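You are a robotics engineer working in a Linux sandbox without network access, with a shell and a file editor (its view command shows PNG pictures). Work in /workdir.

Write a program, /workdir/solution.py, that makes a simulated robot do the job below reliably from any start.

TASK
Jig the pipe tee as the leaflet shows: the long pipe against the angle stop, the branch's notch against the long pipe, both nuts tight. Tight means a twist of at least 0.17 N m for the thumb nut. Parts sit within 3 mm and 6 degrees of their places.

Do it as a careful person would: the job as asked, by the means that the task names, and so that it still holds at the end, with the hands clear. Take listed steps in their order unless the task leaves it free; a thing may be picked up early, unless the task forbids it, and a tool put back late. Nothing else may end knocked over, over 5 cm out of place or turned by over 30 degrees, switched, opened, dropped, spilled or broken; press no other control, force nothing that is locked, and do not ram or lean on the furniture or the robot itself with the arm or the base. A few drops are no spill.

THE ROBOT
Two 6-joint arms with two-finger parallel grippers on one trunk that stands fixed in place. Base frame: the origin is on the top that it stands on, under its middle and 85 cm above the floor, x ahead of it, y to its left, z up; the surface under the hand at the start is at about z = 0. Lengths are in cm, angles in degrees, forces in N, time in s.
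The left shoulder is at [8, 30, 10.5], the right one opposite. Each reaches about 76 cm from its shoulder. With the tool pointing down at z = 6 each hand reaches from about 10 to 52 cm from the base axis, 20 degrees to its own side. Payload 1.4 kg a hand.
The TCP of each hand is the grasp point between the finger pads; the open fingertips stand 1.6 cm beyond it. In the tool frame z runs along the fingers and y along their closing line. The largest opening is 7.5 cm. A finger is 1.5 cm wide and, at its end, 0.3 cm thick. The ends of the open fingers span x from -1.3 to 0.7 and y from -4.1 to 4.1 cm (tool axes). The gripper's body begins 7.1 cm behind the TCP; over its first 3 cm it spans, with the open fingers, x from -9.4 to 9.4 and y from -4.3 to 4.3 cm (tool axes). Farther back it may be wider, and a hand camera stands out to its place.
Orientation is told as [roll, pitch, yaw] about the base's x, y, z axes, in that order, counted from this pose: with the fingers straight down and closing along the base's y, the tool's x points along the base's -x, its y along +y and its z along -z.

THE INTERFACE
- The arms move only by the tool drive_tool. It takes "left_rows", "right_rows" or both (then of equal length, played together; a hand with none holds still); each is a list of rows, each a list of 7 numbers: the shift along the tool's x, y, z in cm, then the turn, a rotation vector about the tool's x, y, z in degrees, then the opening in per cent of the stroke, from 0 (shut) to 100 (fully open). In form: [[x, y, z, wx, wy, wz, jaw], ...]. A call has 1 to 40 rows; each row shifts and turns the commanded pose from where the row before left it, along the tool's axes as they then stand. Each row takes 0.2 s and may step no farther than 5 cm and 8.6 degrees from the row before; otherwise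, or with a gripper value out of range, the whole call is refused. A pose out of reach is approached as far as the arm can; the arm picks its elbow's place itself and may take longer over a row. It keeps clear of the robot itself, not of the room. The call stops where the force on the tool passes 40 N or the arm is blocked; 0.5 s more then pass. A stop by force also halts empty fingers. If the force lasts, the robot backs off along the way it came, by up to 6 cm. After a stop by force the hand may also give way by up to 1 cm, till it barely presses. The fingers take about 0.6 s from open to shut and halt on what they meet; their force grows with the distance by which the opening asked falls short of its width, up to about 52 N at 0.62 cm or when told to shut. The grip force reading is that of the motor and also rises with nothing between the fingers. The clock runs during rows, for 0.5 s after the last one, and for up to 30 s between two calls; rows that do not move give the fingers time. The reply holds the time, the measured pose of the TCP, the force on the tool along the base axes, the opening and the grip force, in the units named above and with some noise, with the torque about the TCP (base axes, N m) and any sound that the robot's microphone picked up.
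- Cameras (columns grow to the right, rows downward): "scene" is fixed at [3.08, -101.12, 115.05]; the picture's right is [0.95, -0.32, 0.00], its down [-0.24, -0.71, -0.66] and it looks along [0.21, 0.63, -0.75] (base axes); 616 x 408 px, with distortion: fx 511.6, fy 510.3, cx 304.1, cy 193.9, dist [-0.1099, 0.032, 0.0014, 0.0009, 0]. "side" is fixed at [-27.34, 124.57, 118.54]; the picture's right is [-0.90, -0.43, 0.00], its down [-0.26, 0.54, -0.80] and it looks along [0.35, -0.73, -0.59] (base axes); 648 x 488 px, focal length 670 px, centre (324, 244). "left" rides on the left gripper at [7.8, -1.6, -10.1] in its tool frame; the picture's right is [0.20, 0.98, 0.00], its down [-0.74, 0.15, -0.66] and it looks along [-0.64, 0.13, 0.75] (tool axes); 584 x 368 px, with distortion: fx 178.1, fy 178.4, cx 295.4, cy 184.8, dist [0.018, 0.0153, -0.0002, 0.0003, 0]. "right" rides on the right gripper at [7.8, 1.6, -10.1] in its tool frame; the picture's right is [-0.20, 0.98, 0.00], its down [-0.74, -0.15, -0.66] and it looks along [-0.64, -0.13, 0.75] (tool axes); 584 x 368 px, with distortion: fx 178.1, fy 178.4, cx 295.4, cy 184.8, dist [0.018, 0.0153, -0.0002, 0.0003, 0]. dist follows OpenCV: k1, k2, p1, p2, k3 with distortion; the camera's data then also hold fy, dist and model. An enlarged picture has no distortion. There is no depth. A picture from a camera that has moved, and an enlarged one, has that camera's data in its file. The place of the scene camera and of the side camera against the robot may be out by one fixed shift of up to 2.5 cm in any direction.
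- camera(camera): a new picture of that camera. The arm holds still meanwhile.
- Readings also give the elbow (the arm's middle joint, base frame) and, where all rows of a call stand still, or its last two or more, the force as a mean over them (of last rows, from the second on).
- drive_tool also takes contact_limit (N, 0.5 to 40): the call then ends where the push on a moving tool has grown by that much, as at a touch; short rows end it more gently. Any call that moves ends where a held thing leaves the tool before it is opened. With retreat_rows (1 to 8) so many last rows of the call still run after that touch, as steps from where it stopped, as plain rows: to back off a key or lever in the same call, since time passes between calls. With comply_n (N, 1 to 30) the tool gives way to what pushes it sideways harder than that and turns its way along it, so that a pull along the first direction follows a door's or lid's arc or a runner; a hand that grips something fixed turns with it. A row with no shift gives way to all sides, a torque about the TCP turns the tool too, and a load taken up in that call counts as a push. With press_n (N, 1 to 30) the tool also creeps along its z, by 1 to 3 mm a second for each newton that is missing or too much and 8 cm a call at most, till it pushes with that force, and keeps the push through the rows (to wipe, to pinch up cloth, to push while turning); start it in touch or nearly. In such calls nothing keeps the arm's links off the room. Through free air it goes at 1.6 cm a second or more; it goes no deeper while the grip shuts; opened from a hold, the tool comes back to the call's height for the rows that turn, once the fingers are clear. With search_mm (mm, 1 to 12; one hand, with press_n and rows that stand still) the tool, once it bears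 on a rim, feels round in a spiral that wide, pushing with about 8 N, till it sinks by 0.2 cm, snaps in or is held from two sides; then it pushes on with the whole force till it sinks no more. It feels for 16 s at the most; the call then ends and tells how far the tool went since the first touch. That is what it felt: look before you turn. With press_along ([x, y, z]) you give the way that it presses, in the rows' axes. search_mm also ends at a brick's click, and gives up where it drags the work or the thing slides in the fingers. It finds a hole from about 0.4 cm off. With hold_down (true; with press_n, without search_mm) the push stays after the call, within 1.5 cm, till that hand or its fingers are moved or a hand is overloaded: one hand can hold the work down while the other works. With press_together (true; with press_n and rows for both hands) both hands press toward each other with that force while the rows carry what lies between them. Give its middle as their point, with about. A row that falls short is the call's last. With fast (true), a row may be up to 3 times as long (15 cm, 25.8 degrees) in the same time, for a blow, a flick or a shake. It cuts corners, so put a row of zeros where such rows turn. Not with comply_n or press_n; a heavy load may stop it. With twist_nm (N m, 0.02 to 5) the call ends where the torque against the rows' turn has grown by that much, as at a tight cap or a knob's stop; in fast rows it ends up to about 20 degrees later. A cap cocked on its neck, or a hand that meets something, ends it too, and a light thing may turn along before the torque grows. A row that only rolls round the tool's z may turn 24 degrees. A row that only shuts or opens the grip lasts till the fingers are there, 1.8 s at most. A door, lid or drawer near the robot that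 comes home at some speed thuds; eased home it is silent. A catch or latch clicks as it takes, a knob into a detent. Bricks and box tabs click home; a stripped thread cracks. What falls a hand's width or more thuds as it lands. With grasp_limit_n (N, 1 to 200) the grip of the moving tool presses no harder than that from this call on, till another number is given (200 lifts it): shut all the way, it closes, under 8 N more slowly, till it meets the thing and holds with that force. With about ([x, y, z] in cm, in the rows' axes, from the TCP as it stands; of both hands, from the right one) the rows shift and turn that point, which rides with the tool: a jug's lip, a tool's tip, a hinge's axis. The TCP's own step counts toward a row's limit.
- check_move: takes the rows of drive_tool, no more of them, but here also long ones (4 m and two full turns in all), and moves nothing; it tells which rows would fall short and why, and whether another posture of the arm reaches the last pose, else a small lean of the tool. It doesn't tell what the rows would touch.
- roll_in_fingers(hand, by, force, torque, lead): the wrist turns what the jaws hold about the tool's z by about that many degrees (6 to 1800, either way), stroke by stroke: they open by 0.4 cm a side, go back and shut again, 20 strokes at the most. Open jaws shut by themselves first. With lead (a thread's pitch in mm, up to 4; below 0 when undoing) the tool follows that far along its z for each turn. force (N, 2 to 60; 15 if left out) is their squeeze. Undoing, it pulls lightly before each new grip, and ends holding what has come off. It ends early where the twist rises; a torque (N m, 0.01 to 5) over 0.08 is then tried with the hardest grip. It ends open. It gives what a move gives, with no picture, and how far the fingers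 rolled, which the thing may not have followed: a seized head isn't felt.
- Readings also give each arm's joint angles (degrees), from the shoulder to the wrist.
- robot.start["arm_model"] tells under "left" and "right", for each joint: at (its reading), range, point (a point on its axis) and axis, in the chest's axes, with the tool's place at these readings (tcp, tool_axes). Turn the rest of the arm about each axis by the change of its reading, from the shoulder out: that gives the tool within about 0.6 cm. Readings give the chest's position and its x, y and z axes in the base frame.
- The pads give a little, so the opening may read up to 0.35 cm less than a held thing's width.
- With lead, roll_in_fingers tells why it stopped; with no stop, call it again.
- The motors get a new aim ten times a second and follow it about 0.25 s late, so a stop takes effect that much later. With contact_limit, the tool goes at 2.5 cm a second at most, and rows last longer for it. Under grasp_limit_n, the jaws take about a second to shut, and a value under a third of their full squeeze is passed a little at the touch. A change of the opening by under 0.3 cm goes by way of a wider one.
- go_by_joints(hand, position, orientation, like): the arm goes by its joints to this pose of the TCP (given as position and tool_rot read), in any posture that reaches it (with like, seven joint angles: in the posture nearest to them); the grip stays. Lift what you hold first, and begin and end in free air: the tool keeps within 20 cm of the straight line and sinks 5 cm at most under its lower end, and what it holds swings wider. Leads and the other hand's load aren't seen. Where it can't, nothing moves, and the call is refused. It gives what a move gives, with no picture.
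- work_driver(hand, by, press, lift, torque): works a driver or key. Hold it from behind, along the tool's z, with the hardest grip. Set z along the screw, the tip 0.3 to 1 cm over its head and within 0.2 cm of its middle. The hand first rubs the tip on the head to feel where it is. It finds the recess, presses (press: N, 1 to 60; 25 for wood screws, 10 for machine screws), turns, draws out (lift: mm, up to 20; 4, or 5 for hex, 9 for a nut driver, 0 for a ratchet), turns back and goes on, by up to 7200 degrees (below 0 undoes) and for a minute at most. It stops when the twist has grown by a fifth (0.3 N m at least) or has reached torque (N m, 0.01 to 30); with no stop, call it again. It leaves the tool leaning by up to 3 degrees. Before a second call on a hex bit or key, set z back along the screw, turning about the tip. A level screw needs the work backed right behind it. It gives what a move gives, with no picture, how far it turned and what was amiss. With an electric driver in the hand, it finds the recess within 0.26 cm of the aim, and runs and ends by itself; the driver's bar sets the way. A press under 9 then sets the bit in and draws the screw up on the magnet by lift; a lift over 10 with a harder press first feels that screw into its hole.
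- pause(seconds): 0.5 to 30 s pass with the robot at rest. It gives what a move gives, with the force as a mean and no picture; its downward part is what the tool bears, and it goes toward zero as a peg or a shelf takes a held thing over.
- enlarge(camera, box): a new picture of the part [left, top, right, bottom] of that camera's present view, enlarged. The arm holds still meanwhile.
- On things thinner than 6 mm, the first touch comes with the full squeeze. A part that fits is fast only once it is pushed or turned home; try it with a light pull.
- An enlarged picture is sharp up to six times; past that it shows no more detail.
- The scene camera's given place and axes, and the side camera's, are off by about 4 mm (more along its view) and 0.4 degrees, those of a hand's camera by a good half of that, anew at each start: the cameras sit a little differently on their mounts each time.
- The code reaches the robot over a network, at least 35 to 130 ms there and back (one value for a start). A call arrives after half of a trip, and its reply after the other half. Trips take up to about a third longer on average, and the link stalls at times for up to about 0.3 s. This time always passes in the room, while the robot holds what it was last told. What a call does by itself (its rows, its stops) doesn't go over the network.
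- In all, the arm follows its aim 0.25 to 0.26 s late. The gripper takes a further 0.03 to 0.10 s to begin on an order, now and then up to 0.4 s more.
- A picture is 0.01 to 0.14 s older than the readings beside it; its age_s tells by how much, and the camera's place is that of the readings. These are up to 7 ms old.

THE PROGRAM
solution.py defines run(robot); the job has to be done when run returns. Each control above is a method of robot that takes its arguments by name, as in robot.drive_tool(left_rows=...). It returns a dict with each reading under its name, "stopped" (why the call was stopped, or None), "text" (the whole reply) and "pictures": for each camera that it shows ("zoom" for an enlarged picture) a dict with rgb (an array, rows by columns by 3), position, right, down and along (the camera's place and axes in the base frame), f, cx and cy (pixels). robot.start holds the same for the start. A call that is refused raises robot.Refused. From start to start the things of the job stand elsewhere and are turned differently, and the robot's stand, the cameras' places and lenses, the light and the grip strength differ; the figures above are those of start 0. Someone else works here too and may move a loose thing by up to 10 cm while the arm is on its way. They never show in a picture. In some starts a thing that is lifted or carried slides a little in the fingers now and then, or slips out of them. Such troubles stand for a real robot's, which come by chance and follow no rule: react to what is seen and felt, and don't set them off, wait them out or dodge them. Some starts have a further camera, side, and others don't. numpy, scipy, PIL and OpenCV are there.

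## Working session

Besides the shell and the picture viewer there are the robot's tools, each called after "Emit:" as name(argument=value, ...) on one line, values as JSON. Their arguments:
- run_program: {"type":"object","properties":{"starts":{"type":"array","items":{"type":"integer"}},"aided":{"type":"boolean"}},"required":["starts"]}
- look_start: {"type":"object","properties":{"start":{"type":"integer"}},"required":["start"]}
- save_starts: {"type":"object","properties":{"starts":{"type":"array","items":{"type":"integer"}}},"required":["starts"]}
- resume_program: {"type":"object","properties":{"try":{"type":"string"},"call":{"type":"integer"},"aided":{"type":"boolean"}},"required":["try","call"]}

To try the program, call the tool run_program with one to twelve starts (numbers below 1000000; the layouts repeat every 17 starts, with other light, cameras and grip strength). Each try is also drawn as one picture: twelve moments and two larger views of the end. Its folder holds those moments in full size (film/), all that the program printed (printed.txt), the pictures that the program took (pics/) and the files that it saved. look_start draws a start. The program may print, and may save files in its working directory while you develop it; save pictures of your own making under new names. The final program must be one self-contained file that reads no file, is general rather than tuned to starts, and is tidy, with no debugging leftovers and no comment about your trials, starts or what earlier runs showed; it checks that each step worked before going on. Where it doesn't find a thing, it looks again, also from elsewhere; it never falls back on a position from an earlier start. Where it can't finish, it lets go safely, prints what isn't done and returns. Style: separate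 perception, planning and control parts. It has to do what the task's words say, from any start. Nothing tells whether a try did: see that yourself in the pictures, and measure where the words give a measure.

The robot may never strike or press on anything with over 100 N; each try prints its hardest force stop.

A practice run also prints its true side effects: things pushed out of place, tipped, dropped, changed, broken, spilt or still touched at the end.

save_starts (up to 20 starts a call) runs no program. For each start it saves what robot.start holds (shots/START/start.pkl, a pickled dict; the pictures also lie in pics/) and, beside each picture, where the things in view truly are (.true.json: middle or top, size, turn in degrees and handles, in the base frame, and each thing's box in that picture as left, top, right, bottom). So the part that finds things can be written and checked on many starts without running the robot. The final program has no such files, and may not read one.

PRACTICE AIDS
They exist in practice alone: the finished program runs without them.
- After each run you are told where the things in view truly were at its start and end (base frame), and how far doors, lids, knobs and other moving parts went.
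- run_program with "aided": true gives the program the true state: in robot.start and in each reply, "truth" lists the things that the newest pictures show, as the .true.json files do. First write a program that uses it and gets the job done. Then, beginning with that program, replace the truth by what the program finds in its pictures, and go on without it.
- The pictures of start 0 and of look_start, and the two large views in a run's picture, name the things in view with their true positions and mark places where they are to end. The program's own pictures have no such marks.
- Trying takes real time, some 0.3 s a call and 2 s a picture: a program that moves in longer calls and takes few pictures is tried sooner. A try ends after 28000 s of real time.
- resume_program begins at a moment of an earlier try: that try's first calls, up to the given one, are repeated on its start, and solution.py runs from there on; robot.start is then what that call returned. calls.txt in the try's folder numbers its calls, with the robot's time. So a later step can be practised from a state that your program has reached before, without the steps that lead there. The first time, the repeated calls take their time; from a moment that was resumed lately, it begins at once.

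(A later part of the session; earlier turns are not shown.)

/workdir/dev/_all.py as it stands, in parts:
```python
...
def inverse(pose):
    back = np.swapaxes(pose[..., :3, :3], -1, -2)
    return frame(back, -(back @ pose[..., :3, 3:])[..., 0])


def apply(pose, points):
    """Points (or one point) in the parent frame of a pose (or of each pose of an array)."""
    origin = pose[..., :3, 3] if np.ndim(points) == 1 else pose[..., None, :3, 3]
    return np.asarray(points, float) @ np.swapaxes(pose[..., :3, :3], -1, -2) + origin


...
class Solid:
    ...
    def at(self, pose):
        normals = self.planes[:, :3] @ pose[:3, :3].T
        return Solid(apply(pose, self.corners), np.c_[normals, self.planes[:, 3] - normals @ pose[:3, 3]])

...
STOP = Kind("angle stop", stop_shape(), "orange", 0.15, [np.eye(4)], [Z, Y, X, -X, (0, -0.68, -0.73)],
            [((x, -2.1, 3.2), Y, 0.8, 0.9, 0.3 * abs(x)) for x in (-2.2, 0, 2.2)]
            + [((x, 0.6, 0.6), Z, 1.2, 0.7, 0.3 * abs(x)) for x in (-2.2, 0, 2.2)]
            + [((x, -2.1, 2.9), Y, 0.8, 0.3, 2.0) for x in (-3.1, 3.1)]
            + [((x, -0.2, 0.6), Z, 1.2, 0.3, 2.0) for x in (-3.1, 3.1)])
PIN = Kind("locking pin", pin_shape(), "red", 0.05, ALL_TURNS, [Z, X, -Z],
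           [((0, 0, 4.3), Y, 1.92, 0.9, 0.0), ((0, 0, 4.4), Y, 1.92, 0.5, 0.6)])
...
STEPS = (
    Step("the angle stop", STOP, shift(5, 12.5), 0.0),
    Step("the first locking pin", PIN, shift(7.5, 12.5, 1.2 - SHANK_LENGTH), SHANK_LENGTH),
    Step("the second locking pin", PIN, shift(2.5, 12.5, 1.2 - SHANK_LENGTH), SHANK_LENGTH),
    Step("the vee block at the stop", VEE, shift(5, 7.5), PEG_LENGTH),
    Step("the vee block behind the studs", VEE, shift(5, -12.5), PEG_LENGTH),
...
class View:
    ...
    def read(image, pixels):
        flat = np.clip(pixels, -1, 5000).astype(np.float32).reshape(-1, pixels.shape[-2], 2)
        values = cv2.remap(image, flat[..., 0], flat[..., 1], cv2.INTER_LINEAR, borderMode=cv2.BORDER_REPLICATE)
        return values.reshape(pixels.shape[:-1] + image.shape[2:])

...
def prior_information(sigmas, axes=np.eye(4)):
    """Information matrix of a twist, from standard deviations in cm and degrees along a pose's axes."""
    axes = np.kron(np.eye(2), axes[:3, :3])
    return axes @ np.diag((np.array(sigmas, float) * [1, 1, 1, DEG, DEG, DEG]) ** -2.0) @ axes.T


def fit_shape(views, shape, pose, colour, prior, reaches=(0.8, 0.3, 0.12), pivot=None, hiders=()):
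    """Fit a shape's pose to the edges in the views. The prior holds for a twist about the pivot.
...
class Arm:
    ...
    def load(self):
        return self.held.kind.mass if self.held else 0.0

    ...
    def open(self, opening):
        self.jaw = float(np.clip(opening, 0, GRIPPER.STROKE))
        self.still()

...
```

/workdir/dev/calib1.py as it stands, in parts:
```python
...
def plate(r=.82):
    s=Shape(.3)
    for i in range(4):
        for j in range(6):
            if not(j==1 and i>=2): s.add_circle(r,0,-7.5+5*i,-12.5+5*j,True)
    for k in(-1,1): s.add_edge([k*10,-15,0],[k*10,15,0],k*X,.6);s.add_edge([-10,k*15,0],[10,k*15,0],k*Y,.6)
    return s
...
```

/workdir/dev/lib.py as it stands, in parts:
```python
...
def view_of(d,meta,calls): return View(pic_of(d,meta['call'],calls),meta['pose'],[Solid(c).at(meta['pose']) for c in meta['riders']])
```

```bash
cd /workdir/dev; cat lib.py; cat > t5.py <<'E'
from lib import *
import re,glob
for d in sorted(sum([glob.glob('/workdir/runs/'+p) for p in sys.argv[1:]],[])):
    o=pickle.load(open(d+'/out.pkl','rb'));plate=o['plate'];txt=open(d+'/log.txt').read()
    y0={0:-9,1:6,2:1,3:-9,4:-9,5:21,6:-4,7:11,8:-9,9:1,10:31,11:-9,12:-9,13:1,14:6,15:-9,16:41}[int(d.split('start')[-1])%17]
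    lows=[(int(a),float(b)) for a,b in re.findall(r'\[(\d+) \d+s \d+r\] lowered (\S+)',txt)]
    print(d.split('/')[-1])
    for n in o['notes']:
        if n[0]=='part' and n[4]=='locking pin':
            loc=inverse(plate)@n[2]
            if abs(loc[1,3]-12.5)<0.6 and 1.5<loc[2,3]<4.5 and min(abs(loc[0,3]-7.5),abs(loc[0,3]-2.5))<0.6:
                v=view_of(d,n[1],o['calls']);seat=plate@STEPS[0].seat
                hid=[s.at(n[2]) for s in PIN.shape.solids]
                if loc[0,3]<5: hid+=[s.at(plate@STEPS[1].seat) for s in PIN.shape.solids]
                res=[]
                for pr in ((0.3,0.3,0.03,0.2,0.2,4),(0.3,0.3,0.1,0.3,0.3,4)):
                    f=fit_shape([v],STOP.shape,seat,'orange',prior_information(pr),(0.6,0.35,0.2,0.1),hiders=hid)
                    p=inverse(plate)@f.pose
                    res.append('sup %.2f n %d holes %s %s z %.2f'%(f.support,f.count,apply(p,np.array([2.5,0,0]))[:2]-[7.5,12.5],apply(p,np.array([-2.5,0,0]))[:2]-[2.5,12.5],p[2,3]))
                c=n[1]['call'];tr=[(t['centre'][0],round(t['centre'][1]-y0,1),t['yaw']) for t in o['calls'][c-1][2].get('truth',[]) if t['name']=='angle stop']
                print('  ',c,'pin',1 if loc[0,3]>5 else 2,*res,tr,'low %.2f'%next((h for a,h in lows if a>c),9))
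E
python t5.py '030*10[2-8]' '027*7[0279]' '028*9[57]' 031_start72 | sed 's/  */ /g; s/\[ /[/g' | head -130
```

```text
import sys,glob,pickle,json,time
sys.path[:0]=['/workdir/dev']
_src=''.join(open(f).read() for f in sorted(glob.glob('/workdir/src/[a-z]_*.py')))
open('/workdir/dev/_all.py','w').write(_src+'\ndef note(*a): pass\n')
from _all import *
np.set_printoptions(precision=2,suppress=True,linewidth=170)
def draw(view,items,sc=1.5,solids=(),img=None):
    im=cv2.resize((view.rgb[...,::-1]*255).astype(np.uint8),None,fx=sc,fy=sc,interpolation=cv2.INTER_CUBIC) if img is None else img
    for it in items:
        shape,pose=it[:2];col=it[2] if len(it)>2 else (0,255,0)
        eye=apply(inverse(pose),view.eye);p=shape.samples(eye)[0];k=view.in_sight(apply(pose,p))
        for s in shape.screens: k[k]=~s.blocks(eye,p[k])
        for u in view.project(apply(pose,p[k]))[0]: cv2.circle(im,tuple(np.round(((u+.5)*sc-.5)*16).astype(int)),14,col,-1,cv2.LINE_AA,4)
    for s in solids:
        u,d=view.project(s.corners)
        if d.min()>.5: cv2.polylines(im,[cv2.convexHull(np.round(((u+.5)*sc-.5)*16).astype(np.int32))],True,(255,0,255),1,cv2.LINE_AA,4)
    return im
def mont(ims,cols,out='/workdir/dev/a.png'):
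    H=max(i.shape[0] for i in ims);W=max(i.shape[1] for i in ims);t=[]
    for i in ims: c=np.zeros((H,W,3),np.uint8);c[:i.shape[0],:i.shape[1]]=i;t.append(c)
    while len(t)%cols:t.append(t[0]*0)
    cv2.imwrite(out,np.vstack([np.hstack(t[i:i+cols]) for i in range(0,len(t),cols)]))
def loadpic(path):
    d=json.load(open(path[:-4]+'.json'));d['rgb']=cv2.imread(path)[...,::-1].copy();return d
import os
def run_dir(s): return sorted(glob.glob(f'/workdir/runs/*_start{s}'))[-1]
def pic_of(d,call,calls):
    """picture taken by the call-th call (1-based)"""
    n=sum(1 for c in calls[:call] if c[0] in('camera','enlarge'))
    fs=sorted((f for f in glob.glob(d+'/pics/*.png') if not os.path.basename(f).startswith('000')),key=lambda f:int(os.path.basename(f).split('_')[0]))
    return loadpic(fs[n-1])
def view_of(d,meta,calls): return View(pic_of(d,meta['call'],calls),meta['pose'],[Solid(c).at(meta['pose']) for c in meta['riders']])
027_start70
 99 pin 1 sup 0.81 n 236 holes [0.07 0.02] [0.08 0. ] z 0.01 sup 0.81 n 236 holes [0.08 0.01] [0.08 -0.01] z 0.05 [(37.6, 12.1, 0.0)] low -0.18
 102 pin 1 sup 0.77 n 217 holes [0.07 0.05] [0.07 0.03] z 0.01 sup 0.76 n 217 holes [0.07 0.04] [0.07 0.02] z 0.03 [(37.6, 12.1, 0.0)] low -0.18
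 227 pin 2 sup 0.83 n 147 holes [0.05 0.05] [0.05 0.04] z 0.01 sup 0.83 n 146 holes [0.03 0.07] [0.03 0.07] z 0.11 [(37.5, 12.1, 0.0)] low 0.05
 230 pin 2 sup 0.83 n 153 holes [0.04 0.06] [0.04 0.05] z 0.01 sup 0.84 n 155 holes [0.03 0.07] [0.03 0.06] z 0.08 [(37.5, 12.1, 0.0)] low 0.05
027_start72
 102 pin 1 sup 0.74 n 236 holes [0.11 -0.07] [0.11 -0.09] z 0.01 sup 0.75 n 236 holes [0.11 -0.07] [0.11 -0.09] z 0.03 [(37.6, 12.1, 0.0)] low 0.03
 107 pin 1 sup 0.77 n 232 holes [0.11 -0.07] [0.11 -0.09] z 0.01 sup 0.77 n 232 holes [0.11 -0.07] [0.11 -0.09] z 0.02 [(37.6, 12.1, 0.0)] low 0.03
 109 pin 1 sup 0.75 n 230 holes [0.12 -0.07] [0.12 -0.09] z 0.00 sup 0.75 n 231 holes [0.12 -0.07] [0.12 -0.09] z 0.01 [(37.6, 12.1, 0.0)] low 0.03
 129 pin 2 sup 0.74 n 199 holes [0.02 -0.06] [0.02 -0.12] z 0.00 sup 0.75 n 199 holes [0.02 -0.06] [0.02 -0.12] z 0.01 [(37.5, 12.0, 1.0)] low -0.13
 132 pin 2 sup 0.72 n 193 holes [0.03 -0.05] [0.03 -0.11] z -0.00 sup 0.72 n 194 holes [0.03 -0.06] [0.03 -0.11] z 0.00 [(37.5, 12.0, 1.0)] low -0.13
027_start77
 122 pin 1 sup 0.83 n 244 holes [0.01 -0.04] [0.01 -0.03] z 0.01 sup 0.84 n 244 holes [0.02 -0.06] [0.02 -0.05] z 0.05 [(37.5, 12.1, 0.0)] low -0.16
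 124 pin 1 sup 0.84 n 218 holes [0.01 -0.04] [0.01 -0.03] z 0.01 sup 0.84 n 218 holes [0.02 -0.05] [0.02 -0.05] z 0.05 [(37.5, 12.1, 0.0)] low -0.16
 143 pin 2 sup 0.80 n 208 holes [0.02 -0.03] [0.02 -0.03] z 0.01 sup 0.79 n 208 holes [0.02 -0.04] [0.02 -0.04] z 0.04 [(37.5, 12.1, 0.0)] low 0.28
 147 pin 2 sup 0.81 n 196 holes [0.02 -0.03] [0.02 -0.02] z 0.00 sup 0.81 n 196 holes [0.02 -0.03] [0.02 -0.02] z 0.00 [(37.5, 12.1, 0.0)] low 0.28
027_start79
 111 pin 1 sup 0.81 n 247 holes [0.03 0.07] [0.03 0.06] z 0.00 sup 0.82 n 247 holes [0.03 0.07] [0.03 0.07] z 0.00 [(37.5, 12.2, 0.0)] low -0.13
 113 pin 1 sup 0.82 n 224 holes [0.03 0.08] [0.03 0.07] z 0.01 sup 0.82 n 224 holes [0.03 0.07] [0.03 0.06] z 0.03 [(37.5, 12.2, 0.0)] low -0.13
 132 pin 2 sup 0.78 n 207 holes [0.03 0.03] [0.03 0.04] z 0.00 sup 0.78 n 207 holes [0.03 0.03] [0.03 0.03] z 0.01 [(37.5, 12.2, 0.0)] low 2.26
 137 pin 2 sup 0.78 n 186 holes [0.03 0.03] [0.03 0.04] z 0.01 sup 0.78 n 186 holes [0.03 0.02] [0.03 0.04] z 0.03 [(37.5, 12.2, 0.0)] low 2.26
 139 pin 2 sup 0.79 n 191 holes [0.04 0.03] [0.04 0.05] z 0.01 sup 0.78 n 191 holes [0.03 0.03] [0.03 0.04] z 0.03 [(37.5, 12.2, 0.0)] low 2.26
028_start95
 103 pin 1 sup 0.80 n 216 holes [-0.04 -0.02] [-0.04 -0.02] z 0.02 sup 0.80 n 218 holes [-0.04 -0.05] [-0.04 -0.05] z 0.07 [(37.5, 12.1, 0.0)] low 0.10
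 105 pin 1 sup 0.81 n 197 holes [-0.04 -0.02] [-0.04 -0.02] z 0.02 sup 0.81 n 197 holes [-0.04 -0.04] [-0.04 -0.04] z 0.05 [(37.5, 12.1, 0.0)] low 0.10
 149 pin 2 sup 0.74 n 137 holes [-0.05 -0.02] [-0.05 -0.02] z 0.00 sup 0.74 n 137 holes [-0.06 -0.01] [-0.06 -0.02] z 0.02 [(37.5, 12.1, 0.0)] low 2.55
 152 pin 2 sup 0.71 n 135 holes [-0.05 -0. ] [-0.05 0. ] z 0.01 sup 0.71 n 135 holes [-0.05 0.01] [-0.05 0.01] z 0.03 [(37.5, 12.1, 0.0)] low 2.55
028_start97
 158 pin 1 sup 0.80 n 247 holes [-0.05 0.07] [-0.05 0.1 ] z 0.01 sup 0.81 n 247 holes [-0.05 0.07] [-0.05 0.09] z 0.02 [(37.5, 12.2, 0.0)] low -0.12
 160 pin 1 sup 0.80 n 225 holes [-0.05 0.05] [-0.05 0.08] z 0.01 sup 0.80 n 225 holes [-0.05 0.04] [-0.05 0.08] z 0.03 [(37.5, 12.2, 0.0)] low -0.12
 228 pin 2 sup 0.74 n 121 holes [-0.03 0.05] [-0.03 0.1 ] z -0.00 sup 0.75 n 121 holes [-0.03 0.05] [-0.03 0.1 ] z -0.00 [(37.5, 12.2, -1.0)] low 1.40
 230 pin 2 sup 0.73 n 135 holes [-0.03 0.03] [-0.03 0.1 ] z -0.00 sup 0.73 n 135 holes [-0.04 0.03] [-0.04 0.09] z -0.00 [(37.5, 12.2, -1.0)] low 1.40
 261 pin 2 sup 0.73 n 189 holes [-0.07 -0.05] [-0.07 -0.35] z 0.00 sup 0.73 n 189 holes [-0.08 -0.06] [-0.07 -0.36] z 0.02 [(37.5, 11.9, 3.0)] low 2.56
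 263 pin 2 sup 0.74 n 192 holes [-0.07 -0.06] [-0.07 -0.36] z 0.00 sup 0.73 n 192 holes [-0.07 -0.07] [-0.07 -0.36] z 0.02 [(37.5, 11.9, 3.0)] low 2.56
 364 pin 2 sup 0.73 n 189 holes [-0.02 -0.03] [-0.02 -0.15] z 0.01 sup 0.73 n 189 holes [-0.02 -0.03] [-0.02 -0.15] z 0.03 [(37.5, 12.0, 1.0)] low 1.28
 366 pin 2 sup 0.75 n 194 holes [-0.02 -0.03] [-0.02 -0.14] z 0.00 sup 0.75 n 194 holes [-0.02 -0.03] [-0.02 -0.15] z 0.02 [(37.5, 12.0, 1.0)] low 1.28
 396 pin 2 sup 0.78 n 219 holes [-0.03 -0.02] [-0.03 -0.1 ] z 0.01 sup 0.78 n 219 holes [-0.03 -0.02] [-0.03 -0.11] z 0.04 [(37.5, 12.1, 1.0)] low -0.10
 401 pin 2 sup 0.76 n 193 holes [-0.02 -0.03] [-0.02 -0.09] z 0.01 sup 0.77 n 192 holes [-0.03 -0.04] [-0.03 -0.11] z 0.05 [(37.5, 12.1, 1.0)] low -0.10
030_start102
 114 pin 1 sup 0.83 n 227 holes [-0.09 0.04] [-0.09 0.04] z 0.01 sup 0.83 n 227 holes [-0.08 0.04] [-0.08 0.03] z 0.03 [] low -0.21
 119 pin 1 sup 0.83 n 223 holes [-0.08 0.04] [-0.08 0.04] z 0.00 sup 0.83 n 223 holes [-0.08 0.03] [-0.08 0.04] z 0.01 [] low -0.21
 137 pin 2 sup 0.80 n 187 holes [-0.08 0.04] [-0.08 0.03] z 0.00 sup 0.80 n 187 holes [-0.08 0.03] [-0.08 0.02] z 0.02 [] low -0.03
 141 pin 2 sup 0.79 n 180 holes [-0.07 0.04] [-0.07 0.03] z 0.00 sup 0.79 n 182 holes [-0.07 0.03] [-0.07 0.03] z 0.01 [] low -0.03
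030_start103
 99 pin 1 sup 0.79 n 283 holes [-0.06 -0.01] [-0.06 0.02] z 0.01 sup 0.80 n 285 holes [-0.05 -0.02] [-0.05 0.01] z 0.05 [] low 0.06
 103 pin 1 sup 0.73 n 272 holes [-0.05 -0.03] [-0.05 0.01] z 0.02 sup 0.74 n 272 holes [-0.04 -0.06] [-0.04 -0.01] z 0.08 [] low 0.06
 105 pin 1 sup 0.75 n 272 holes [-0.05 -0.03] [-0.05 0.01] z 0.02 sup 0.76 n 272 holes [-0.04 -0.05] [-0.04 -0.01] z 0.07 [] low 0.06
 144 pin 2 sup 0.81 n 197 holes [-0.06 -0.01] [-0.06 0.02] z 0.02 sup 0.82 n 197 holes [-0.06 -0.03] [-0.06 -0. ] z 0.06 [] low 0.07
 147 pin 2 sup 0.80 n 186 holes [-0.06 -0. ] [-0.06 0.02] z 0.01 sup 0.81 n 186 holes [-0.06 -0.02] [-0.06 0. ] z 0.05 [] low 0.07
030_start104
 100 pin 1 sup 0.82 n 309 holes [0. 0.03] [0. 0.06] z 0.00 sup 0.82 n 309 holes [0. 0.03] [0. 0.06] z 0.01 [] low -0.04
 104 pin 1 sup 0.77 n 266 holes [-0. 0.05] [-0. 0.07] z 0.00 sup 0.77 n 266 holes [-0. 0.04] [-0. 0.07] z 0.01 [] low -0.04
 106 pin 1 sup 0.76 n 267 holes [0. 0.05] [0. 0.07] z 0.00 sup 0.76 n 267 holes [0. 0.05] [0. 0.07] z 0.01 [] low -0.04
 127 pin 2 sup 0.75 n 183 holes [-0. 0.04] [-0. 0.04] z -0.01 sup 0.74 n 182 holes [-0. 0.04] [-0. 0.05] z -0.05 [] low 1.32
 130 pin 2 sup 0.78 n 180 holes [0.01 0.03] [0.01 0.06] z 0.00 sup 0.78 n 180 holes [0.01 0.03] [0.01 0.06] z 0.02 [] low 1.32
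 160 pin 2 sup 0.78 n 205 holes [-0.02 0.01] [-0.02 -0.05] z 0.01 sup 0.79 n 205 holes [-0.02 0. ] [-0.02 -0.06] z 0.03 [] low -0.29
 162 pin 2 sup 0.79 n 191 holes [-0.01 0.01] [-0.01 -0.05] z 0.01 sup 0.79 n 191 holes [-0.02 0.01] [-0.02 -0.06] z 0.04 [] low -0.29
030_start105
 98 pin 1 sup 0.78 n 235 holes [-0.02 0.01] [-0.02 -0.02] z 0.01 sup 0.78 n 234 holes [-0.01 0.01] [-0.01 -0.02] z 0.02 [] low 0.08
 103 pin 1 sup 0.79 n 232 holes [-0.02 0.04] [-0.02 -0.01] z 0.01 sup 0.79 n 232 holes [-0.02 0.03] [-0.02 -0.01] z 0.03 [] low 0.08
 121 pin 2 sup 0.72 n 191 holes [-0.02 0.03] [-0.02 -0.03] z 0.00 sup 0.72 n 191 holes [-0.02 0.02] [-0.02 -0.04] z 0.02 [] low -0.15
 124 pin 2 sup 0.73 n 185 holes [-0.01 0.04] [-0.01 -0.02] z 0.00 sup 0.73 n 183 holes [-0.01 0.03] [-0.01 -0.02] z 0.01 [] low -0.15
 126 pin 2 sup 0.73 n 189 holes [-0.01 0.04] [-0.01 -0.02] z 0.00 sup 0.73 n 189 holes [-0.01 0.03] [-0.01 -0.03] z 0.01 [] low -0.15
030_start107
 123 pin 1 sup 0.83 n 227 holes [-0.1 0.03] [-0.1 0.05] z 0.00 sup 0.84 n 227 holes [-0.1 0.03] [-0.1 0.05] z 0.01 [] low -0.11
 127 pin 1 sup 0.84 n 206 holes [-0.11 0.04] [-0.11 0.04] z 0.01 sup 0.85 n 206 holes [-0.11 0.03] [-0.11 0.03] z 0.03 [] low -0.11
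 147 pin 2 sup 0.81 n 204 holes [-0.06 0.02] [-0.06 0.05] z 0.00 sup 0.81 n 204 holes [-0.06 0.02] [-0.06 0.05] z 0.01 [] low 2.34
 152 pin 2 sup 0.82 n 186 holes [-0.06 0.03] [-0.06 0.06] z 0.00 sup 0.82 n 186 holes [-0.06 0.03] [-0.06 0.06] z 0.00 [] low 2.34
 244 pin 2 sup 0.82 n 205 holes [-0.03 0. ] [-0.03 0.21] z 0.01 sup 0.82 n 204 holes [-0.03 -0.01] [-0.02 0.2 ] z 0.04 [] low 2.44
 247 pin 2 sup 0.84 n 189 holes [-0.03 0.01] [-0.02 0.22] z 0.01 sup 0.84 n 189 holes [-0.03 0. ] [-0.02 0.21] z 0.03 [] low 2.44
 339 pin 2 sup 0.81 n 195 holes [0. 0.04] [0.02 0.49] z 0.00 sup 0.80 n 195 holes [0. 0.04] [0.03 0.49] z 0.01 [] low 3.33
 342 pin 2 sup 0.81 n 181 holes [-0. 0.05] [0.02 0.5 ] z 0.00 sup 0.81 n 181 holes [-0. 0.05] [0.02 0.5 ] z 0.01 [] low 3.33
030_start108
 104 pin 1 sup 0.79 n 234 holes [-0.05 0. ] [-0.05 0.01] z 0.00 sup 0.79 n 234 holes [-0.05 0. ] [-0.05 0.01] z 0.01 [] low -0.25
 106 pin 1 sup 0.82 n 233 holes [-0.04 0. ] [-0.04 0.01] z 0.01 sup 0.82 n 233 holes [-0.04 0. ] [-0.04 0.01] z 0.02 [] low -0.25
 108 pin 1 sup 0.81 n 235 holes [-0.04 0.01] [-0.04 0.01] z 0.00 sup 0.81 n 235 holes [-0.04 0.01] [-0.04 0.01] z -0.00 [] low -0.25
 126 pin 2 sup 0.79 n 215 holes [-0.05 -0.01] [-0.05 -0.02] z 0.01 sup 0.79 n 215 holes [-0.06 -0.02] [-0.06 -0.03] z 0.04 [] low -0.03
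 128 pin 2 sup 0.80 n 188 holes [-0.04 0. ] [-0.04 -0. ] z 0.01 sup 0.80 n 189 holes [-0.05 -0.01] [-0.05 -0.01] z 0.03 [] low -0.03
 131 pin 2 sup 0.80 n 187 holes [-0.05 0.02] [-0.05 0.01] z 0.01 sup 0.80 n 187 holes [-0.05 0.01] [-0.05 -0. ] z 0.03 [] low -0.03
031_start72
 105 pin 1 sup 0.73 n 231 holes [0.05 0.07] [0.05 0.06] z 0.02 sup 0.72 n 231 holes [0.06 0.06] [0.06 0.06] z 0.06 [(37.6, 12.2, 0.0)] low 2.52
 109 pin 1 sup 0.75 n 226 holes [0.05 0.06] [0.05 0.06] z 0.01 sup 0.76 n 227 holes [0.05 0.06] [0.05 0.06] z 0.02 [(37.6, 12.2, 0.0)] low 2.52
 111 pin 1 sup 0.73 n 223 holes [0.06 0.08] [0.06 0.07] z 0.01 sup 0.73 n 224 holes [0.06 0.08] [0.06 0.07] z 0.03 [(37.6, 12.2, 0.0)] low 2.52
 116 pin 1 sup 0.76 n 230 holes [0.05 0.06] [0.05 0.06] z 0.01 sup 0.76 n 230 holes [0.05 0.05] [0.05 0.06] z 0.02 [(37.6, 12.2, 0.0)] low 2.52
 123 pin 1 sup 0.76 n 224 holes [0.42 0.84] [0.45 0.33] z 0.00 sup 0.76 n 224 holes [0.42 0.83] [0.45 0.32] z 0.01 [(38.0, 12.7, 6.0)] low 2.52
 128 pin 1 sup 0.76 n 213 holes [0.43 0.83] [0.45 0.32] z 0.00 sup 0.77 n 213 holes [0.42 0.83] [0.45 0.32] z 0.00 [(38.0, 12.7, 6.0)] low 2.52
 133 pin 1 sup 0.74 n 214 holes [0.43 0.83] [0.45 0.32] z 0.00 sup 0.73 n 215 holes [0.42 0.83] [0.45 0.32] z -0.00 [(38.0, 12.7, 6.0)] low 2.52
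 144 pin 1 sup 0.75 n 225 holes [0.44 0.43] [0.46 0.03] z 0.01 sup 0.75 n 225 holes [0.44 0.43] [0.46 0.02] z 0.03 [(38.0, 12.4, 5.0)] low 2.52
 155 pin 1 sup 0.74 n 231 holes [0.48 0.19] [0.49 -0.09] z 0.00 sup 0.74 n 231 holes [0.48 0.19] [0.49 -0.09] z 0.00 [(38.0, 12.2, 3.0)] low 2.52
 159 pin 1 sup 0.76 n 231 holes [0.48 0.2 ] [0.49 -0.08] z 0.01 sup 0.76 n 231 holes [0.48 0.2 ] [0.49 -0.08] z 0.02 [(38.0, 12.2, 3.0)] low 2.52
 261 pin 1 sup 0.76 n 244 holes [0.49 0.2 ] [0.49 -0.08] z 0.01 sup 0.76 n 245 holes [0.49 0.19] [0.49 -0.08] z 0.03 [(38.0, 12.2, 3.0)] low 2.54
 263 pin 1 sup 0.76 n 237 holes [0.49 0.19] [0.49 -0.08] z 0.01 sup 0.76 n 238 holes [0.49 0.18] [0.49 -0.09] z 0.02 [(38.0, 12.2, 3.0)] low 2.54
 278 pin 1 sup 0.73 n 205 holes [0.54 0.33] [0.56 -0.02] z 0.01 sup 0.72 n 206 holes [0.54 0.32] [0.56 -0.03] z 0.02 [(38.1, 12.3, 4.0)] low 2.54
 280 pin 1 sup 0.71 n 206 holes [0.55 0.32] [0.56 -0.02] z 0.01 sup 0.71 n 204 holes [0.55 0.31] [0.56 -0.03] z 0.02 [(38.1, 12.3, 4.0)] low 2.54
 291 pin 1 sup 0.70 n 217 holes [0.42 -0. ] [0.43 -0.28] z 0.00 sup 0.70 n 217 holes [0.42 -0.01] [0.43 -0.28] z 0.01 [(37.9, 12.0, 3.0)] low 2.54
 296 pin 1 sup 0.65 n 211 holes [0.42 -0. ] [0.43 -0.27] z 0.01 sup 0.64 n 211 holes [0.42 -0.01] [0.43 -0.28] z 0.02 [(37.9, 12.0, 3.0)] low 2.54
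 299 pin 1 sup 0.65 n 207 holes [0.42 0.01] [0.43 -0.27] z 0.01 sup 0.64 n 207 holes [0.43 -0. ] [0.44 -0.27] z 0.03 [(37.9, 12.0, 3.0)] low 2.54
 310 pin 1 sup 0.66 n 213 holes [0.64 0.25] [0.65 -0.13] z -0.00 sup 0.66 n 212 holes [0.63 0.25] [0.65 -0.13] z -0.01 [(38.2, 12.2, 5.0)] low 2.54
 313 pin 1 sup 0.65 n 202 holes [0.64 0.27] [0.66 -0.12] z 0.00 sup 0.64 n 202 holes [0.64 0.27] [0.66 -0.12] z -0.00 [(38.2, 12.2, 5.0)] low 2.54
 409 pin 1 sup 0.74 n 244 holes [0.63 0.23] [0.65 -0.13] z 0.00 sup 0.74 n 244 holes [0.63 0.23] [0.65 -0.14] z 0.01 [(38.2, 12.2, 4.0)] low 2.54
 412 pin 1 sup 0.75 n 235 holes [0.64 0.22] [0.65 -0.14] z 0.00 sup 0.75 n 235 holes [0.64 0.22] [0.65 -0.14] z 0.00 [(38.2, 12.2, 4.0)] low 2.54
 421 pin 1 sup 0.75 n 240 holes [0.67 -0.07] [0.68 -0.29] z 0.01 sup 0.75 n 241 holes [0.67 -0.07] [0.68 -0.29] z 0.02 [(38.2, 12.0, 3.0)] low 2.54
 424 pin 1 sup 0.75 n 231 holes [0.68 -0.05] [0.69 -0.28] z -0.00 sup 0.75 n 232 holes [0.68 -0.05] [0.68 -0.28] z 0.00 [(38.2, 12.0, 3.0)] low 2.54
 429 pin 1 sup 0.75 n 231 holes [0.68 -0.04] [0.68 -0.28] z 0.00 sup 0.75 n 232 holes [0.68 -0.05] [0.68 -0.28] z 0.02 [(38.2, 12.0, 3.0)] low 2.54
 433 pin 1 sup 0.75 n 226 holes [0.68 -0.06] [0.68 -0.28] z -0.00 sup 0.75 n 227 holes [0.68 -0.06] [0.68 -0.28] z -0.01 [(38.2, 12.0, 3.0)] low 2.54
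 449 pin 1 sup 0.41 n 201 holes [0.33 0.18] [0.35 -0.21] z 0.00 sup 0.41 n 201 holes [0.34 0.17] [0.35 -0.21] z 0.01 [(38.4, 12.1, 5.0)] low 2.54
 451 pin 1 sup 0.39 n 204 holes [0.34 0.18] [0.35 -0.21] z 0.00 sup 0.40 n 202 holes [0.34 0.16] [0.36 -0.21] z 0.02 [(38.4, 12.1, 5.0)] low 2.54
 462 pin 1 sup 0.35 n 227 holes [0.36 -0.34] [0.36 -0.48] z -0.01 sup 0.35 n 227 holes [0.36 -0.33] [0.36 -0.47] z -0.05 [(38.3, 11.7, 3.0)] low 2.54
 465 pin 1 sup 0.38 n 174 holes [0.37 -0.27] [0.38 -0.5 ] z -0.00 sup 0.38 n 175 holes [0.37 -0.27] [0.37 -0.5 ] z -0.02 [(38.3, 11.7, 3.0)] low 2.54
 566 pin 1 sup 0.36 n 249 holes [0.35 -0.34] [0.35 -0.56] z 0.00 sup 0.36 n 249 holes [0.34 -0.34] [0.34 -0.56] z 0.02 [(38.3, 11.7, 3.0)] low 2.46
 571 pin 1 sup 0.37 n 237 holes [0.39 -0.32] [0.4 -0.56] z 0.00 sup 0.37 n 238 holes [0.39 -0.32] [0.4 -0.56] z 0.03 [(38.3, 11.7, 3.0)] low 2.46
 581 pin 1 sup 0.31 n 266 holes [-0.35 -0.38] [-0.34 -0.59] z 0.01 sup 0.31 n 266 holes [-0.34 -0.39] [-0.33 -0.6 ] z 0.06 [(38.4, 11.7, 3.0)] low 2.46
 586 pin 1 sup 0.37 n 232 holes [0.29 -0.33] [0.3 -0.55] z 0.00 sup 0.37 n 233 holes [0.26 -0.33] [0.26 -0.56] z 0.02 [(38.4, 11.7, 3.0)] low 2.46
 597 pin 1 sup 0.10 n 259 holes [-0.32 -0.5 ] [-0.31 -0.21] z -0.01 sup 0.10 n 261 holes [-0.31 -0.5 ] [-0.3 -0.24] z -0.07 [(38.4, 11.6, 2.0)] low 2.46
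 602 pin 1 sup 0.08 n 251 holes [0.14 -0.41] [0.17 0.11] z -0.00 sup 0.09 n 250 holes [-0.09 -0.43] [-0.07 0.02] z 0.01 [(38.4, 11.6, 2.0)] low 2.46
 604 pin 1 sup 0.08 n 252 holes [-0.06 -0.41] [-0.03 0.07] z 0.00 sup 0.08 n 252 holes [-0.08 -0.42] [-0.06 0.03] z 0.02 [(38.4, 11.6, 2.0)] low 2.46
 615 pin 1 sup 0.30 n 260 holes [-0.34 -0.51] [-0.33 -0.66] z 0.01 sup 0.31 n 254 holes [-0.34 -0.52] [-0.33 -0.67] z 0.05 [(38.4, 11.6, 2.0)] low 2.46
 620 pin 1 sup 0.40 n 218 holes [0.46 -0.47] [0.46 -0.6 ] z -0.01 sup 0.40 n 220 holes [0.44 -0.47] [0.44 -0.6 ] z -0.03 [(38.4, 11.6, 2.0)] low 2.46
 623 pin 1 sup 0.39 n 221 holes [0.45 -0.46] [0.45 -0.61] z -0.00 sup 0.39 n 221 holes [0.44 -0.47] [0.44 -0.6 ] z -0.01 [(38.4, 11.6, 2.0)] low 2.46
```

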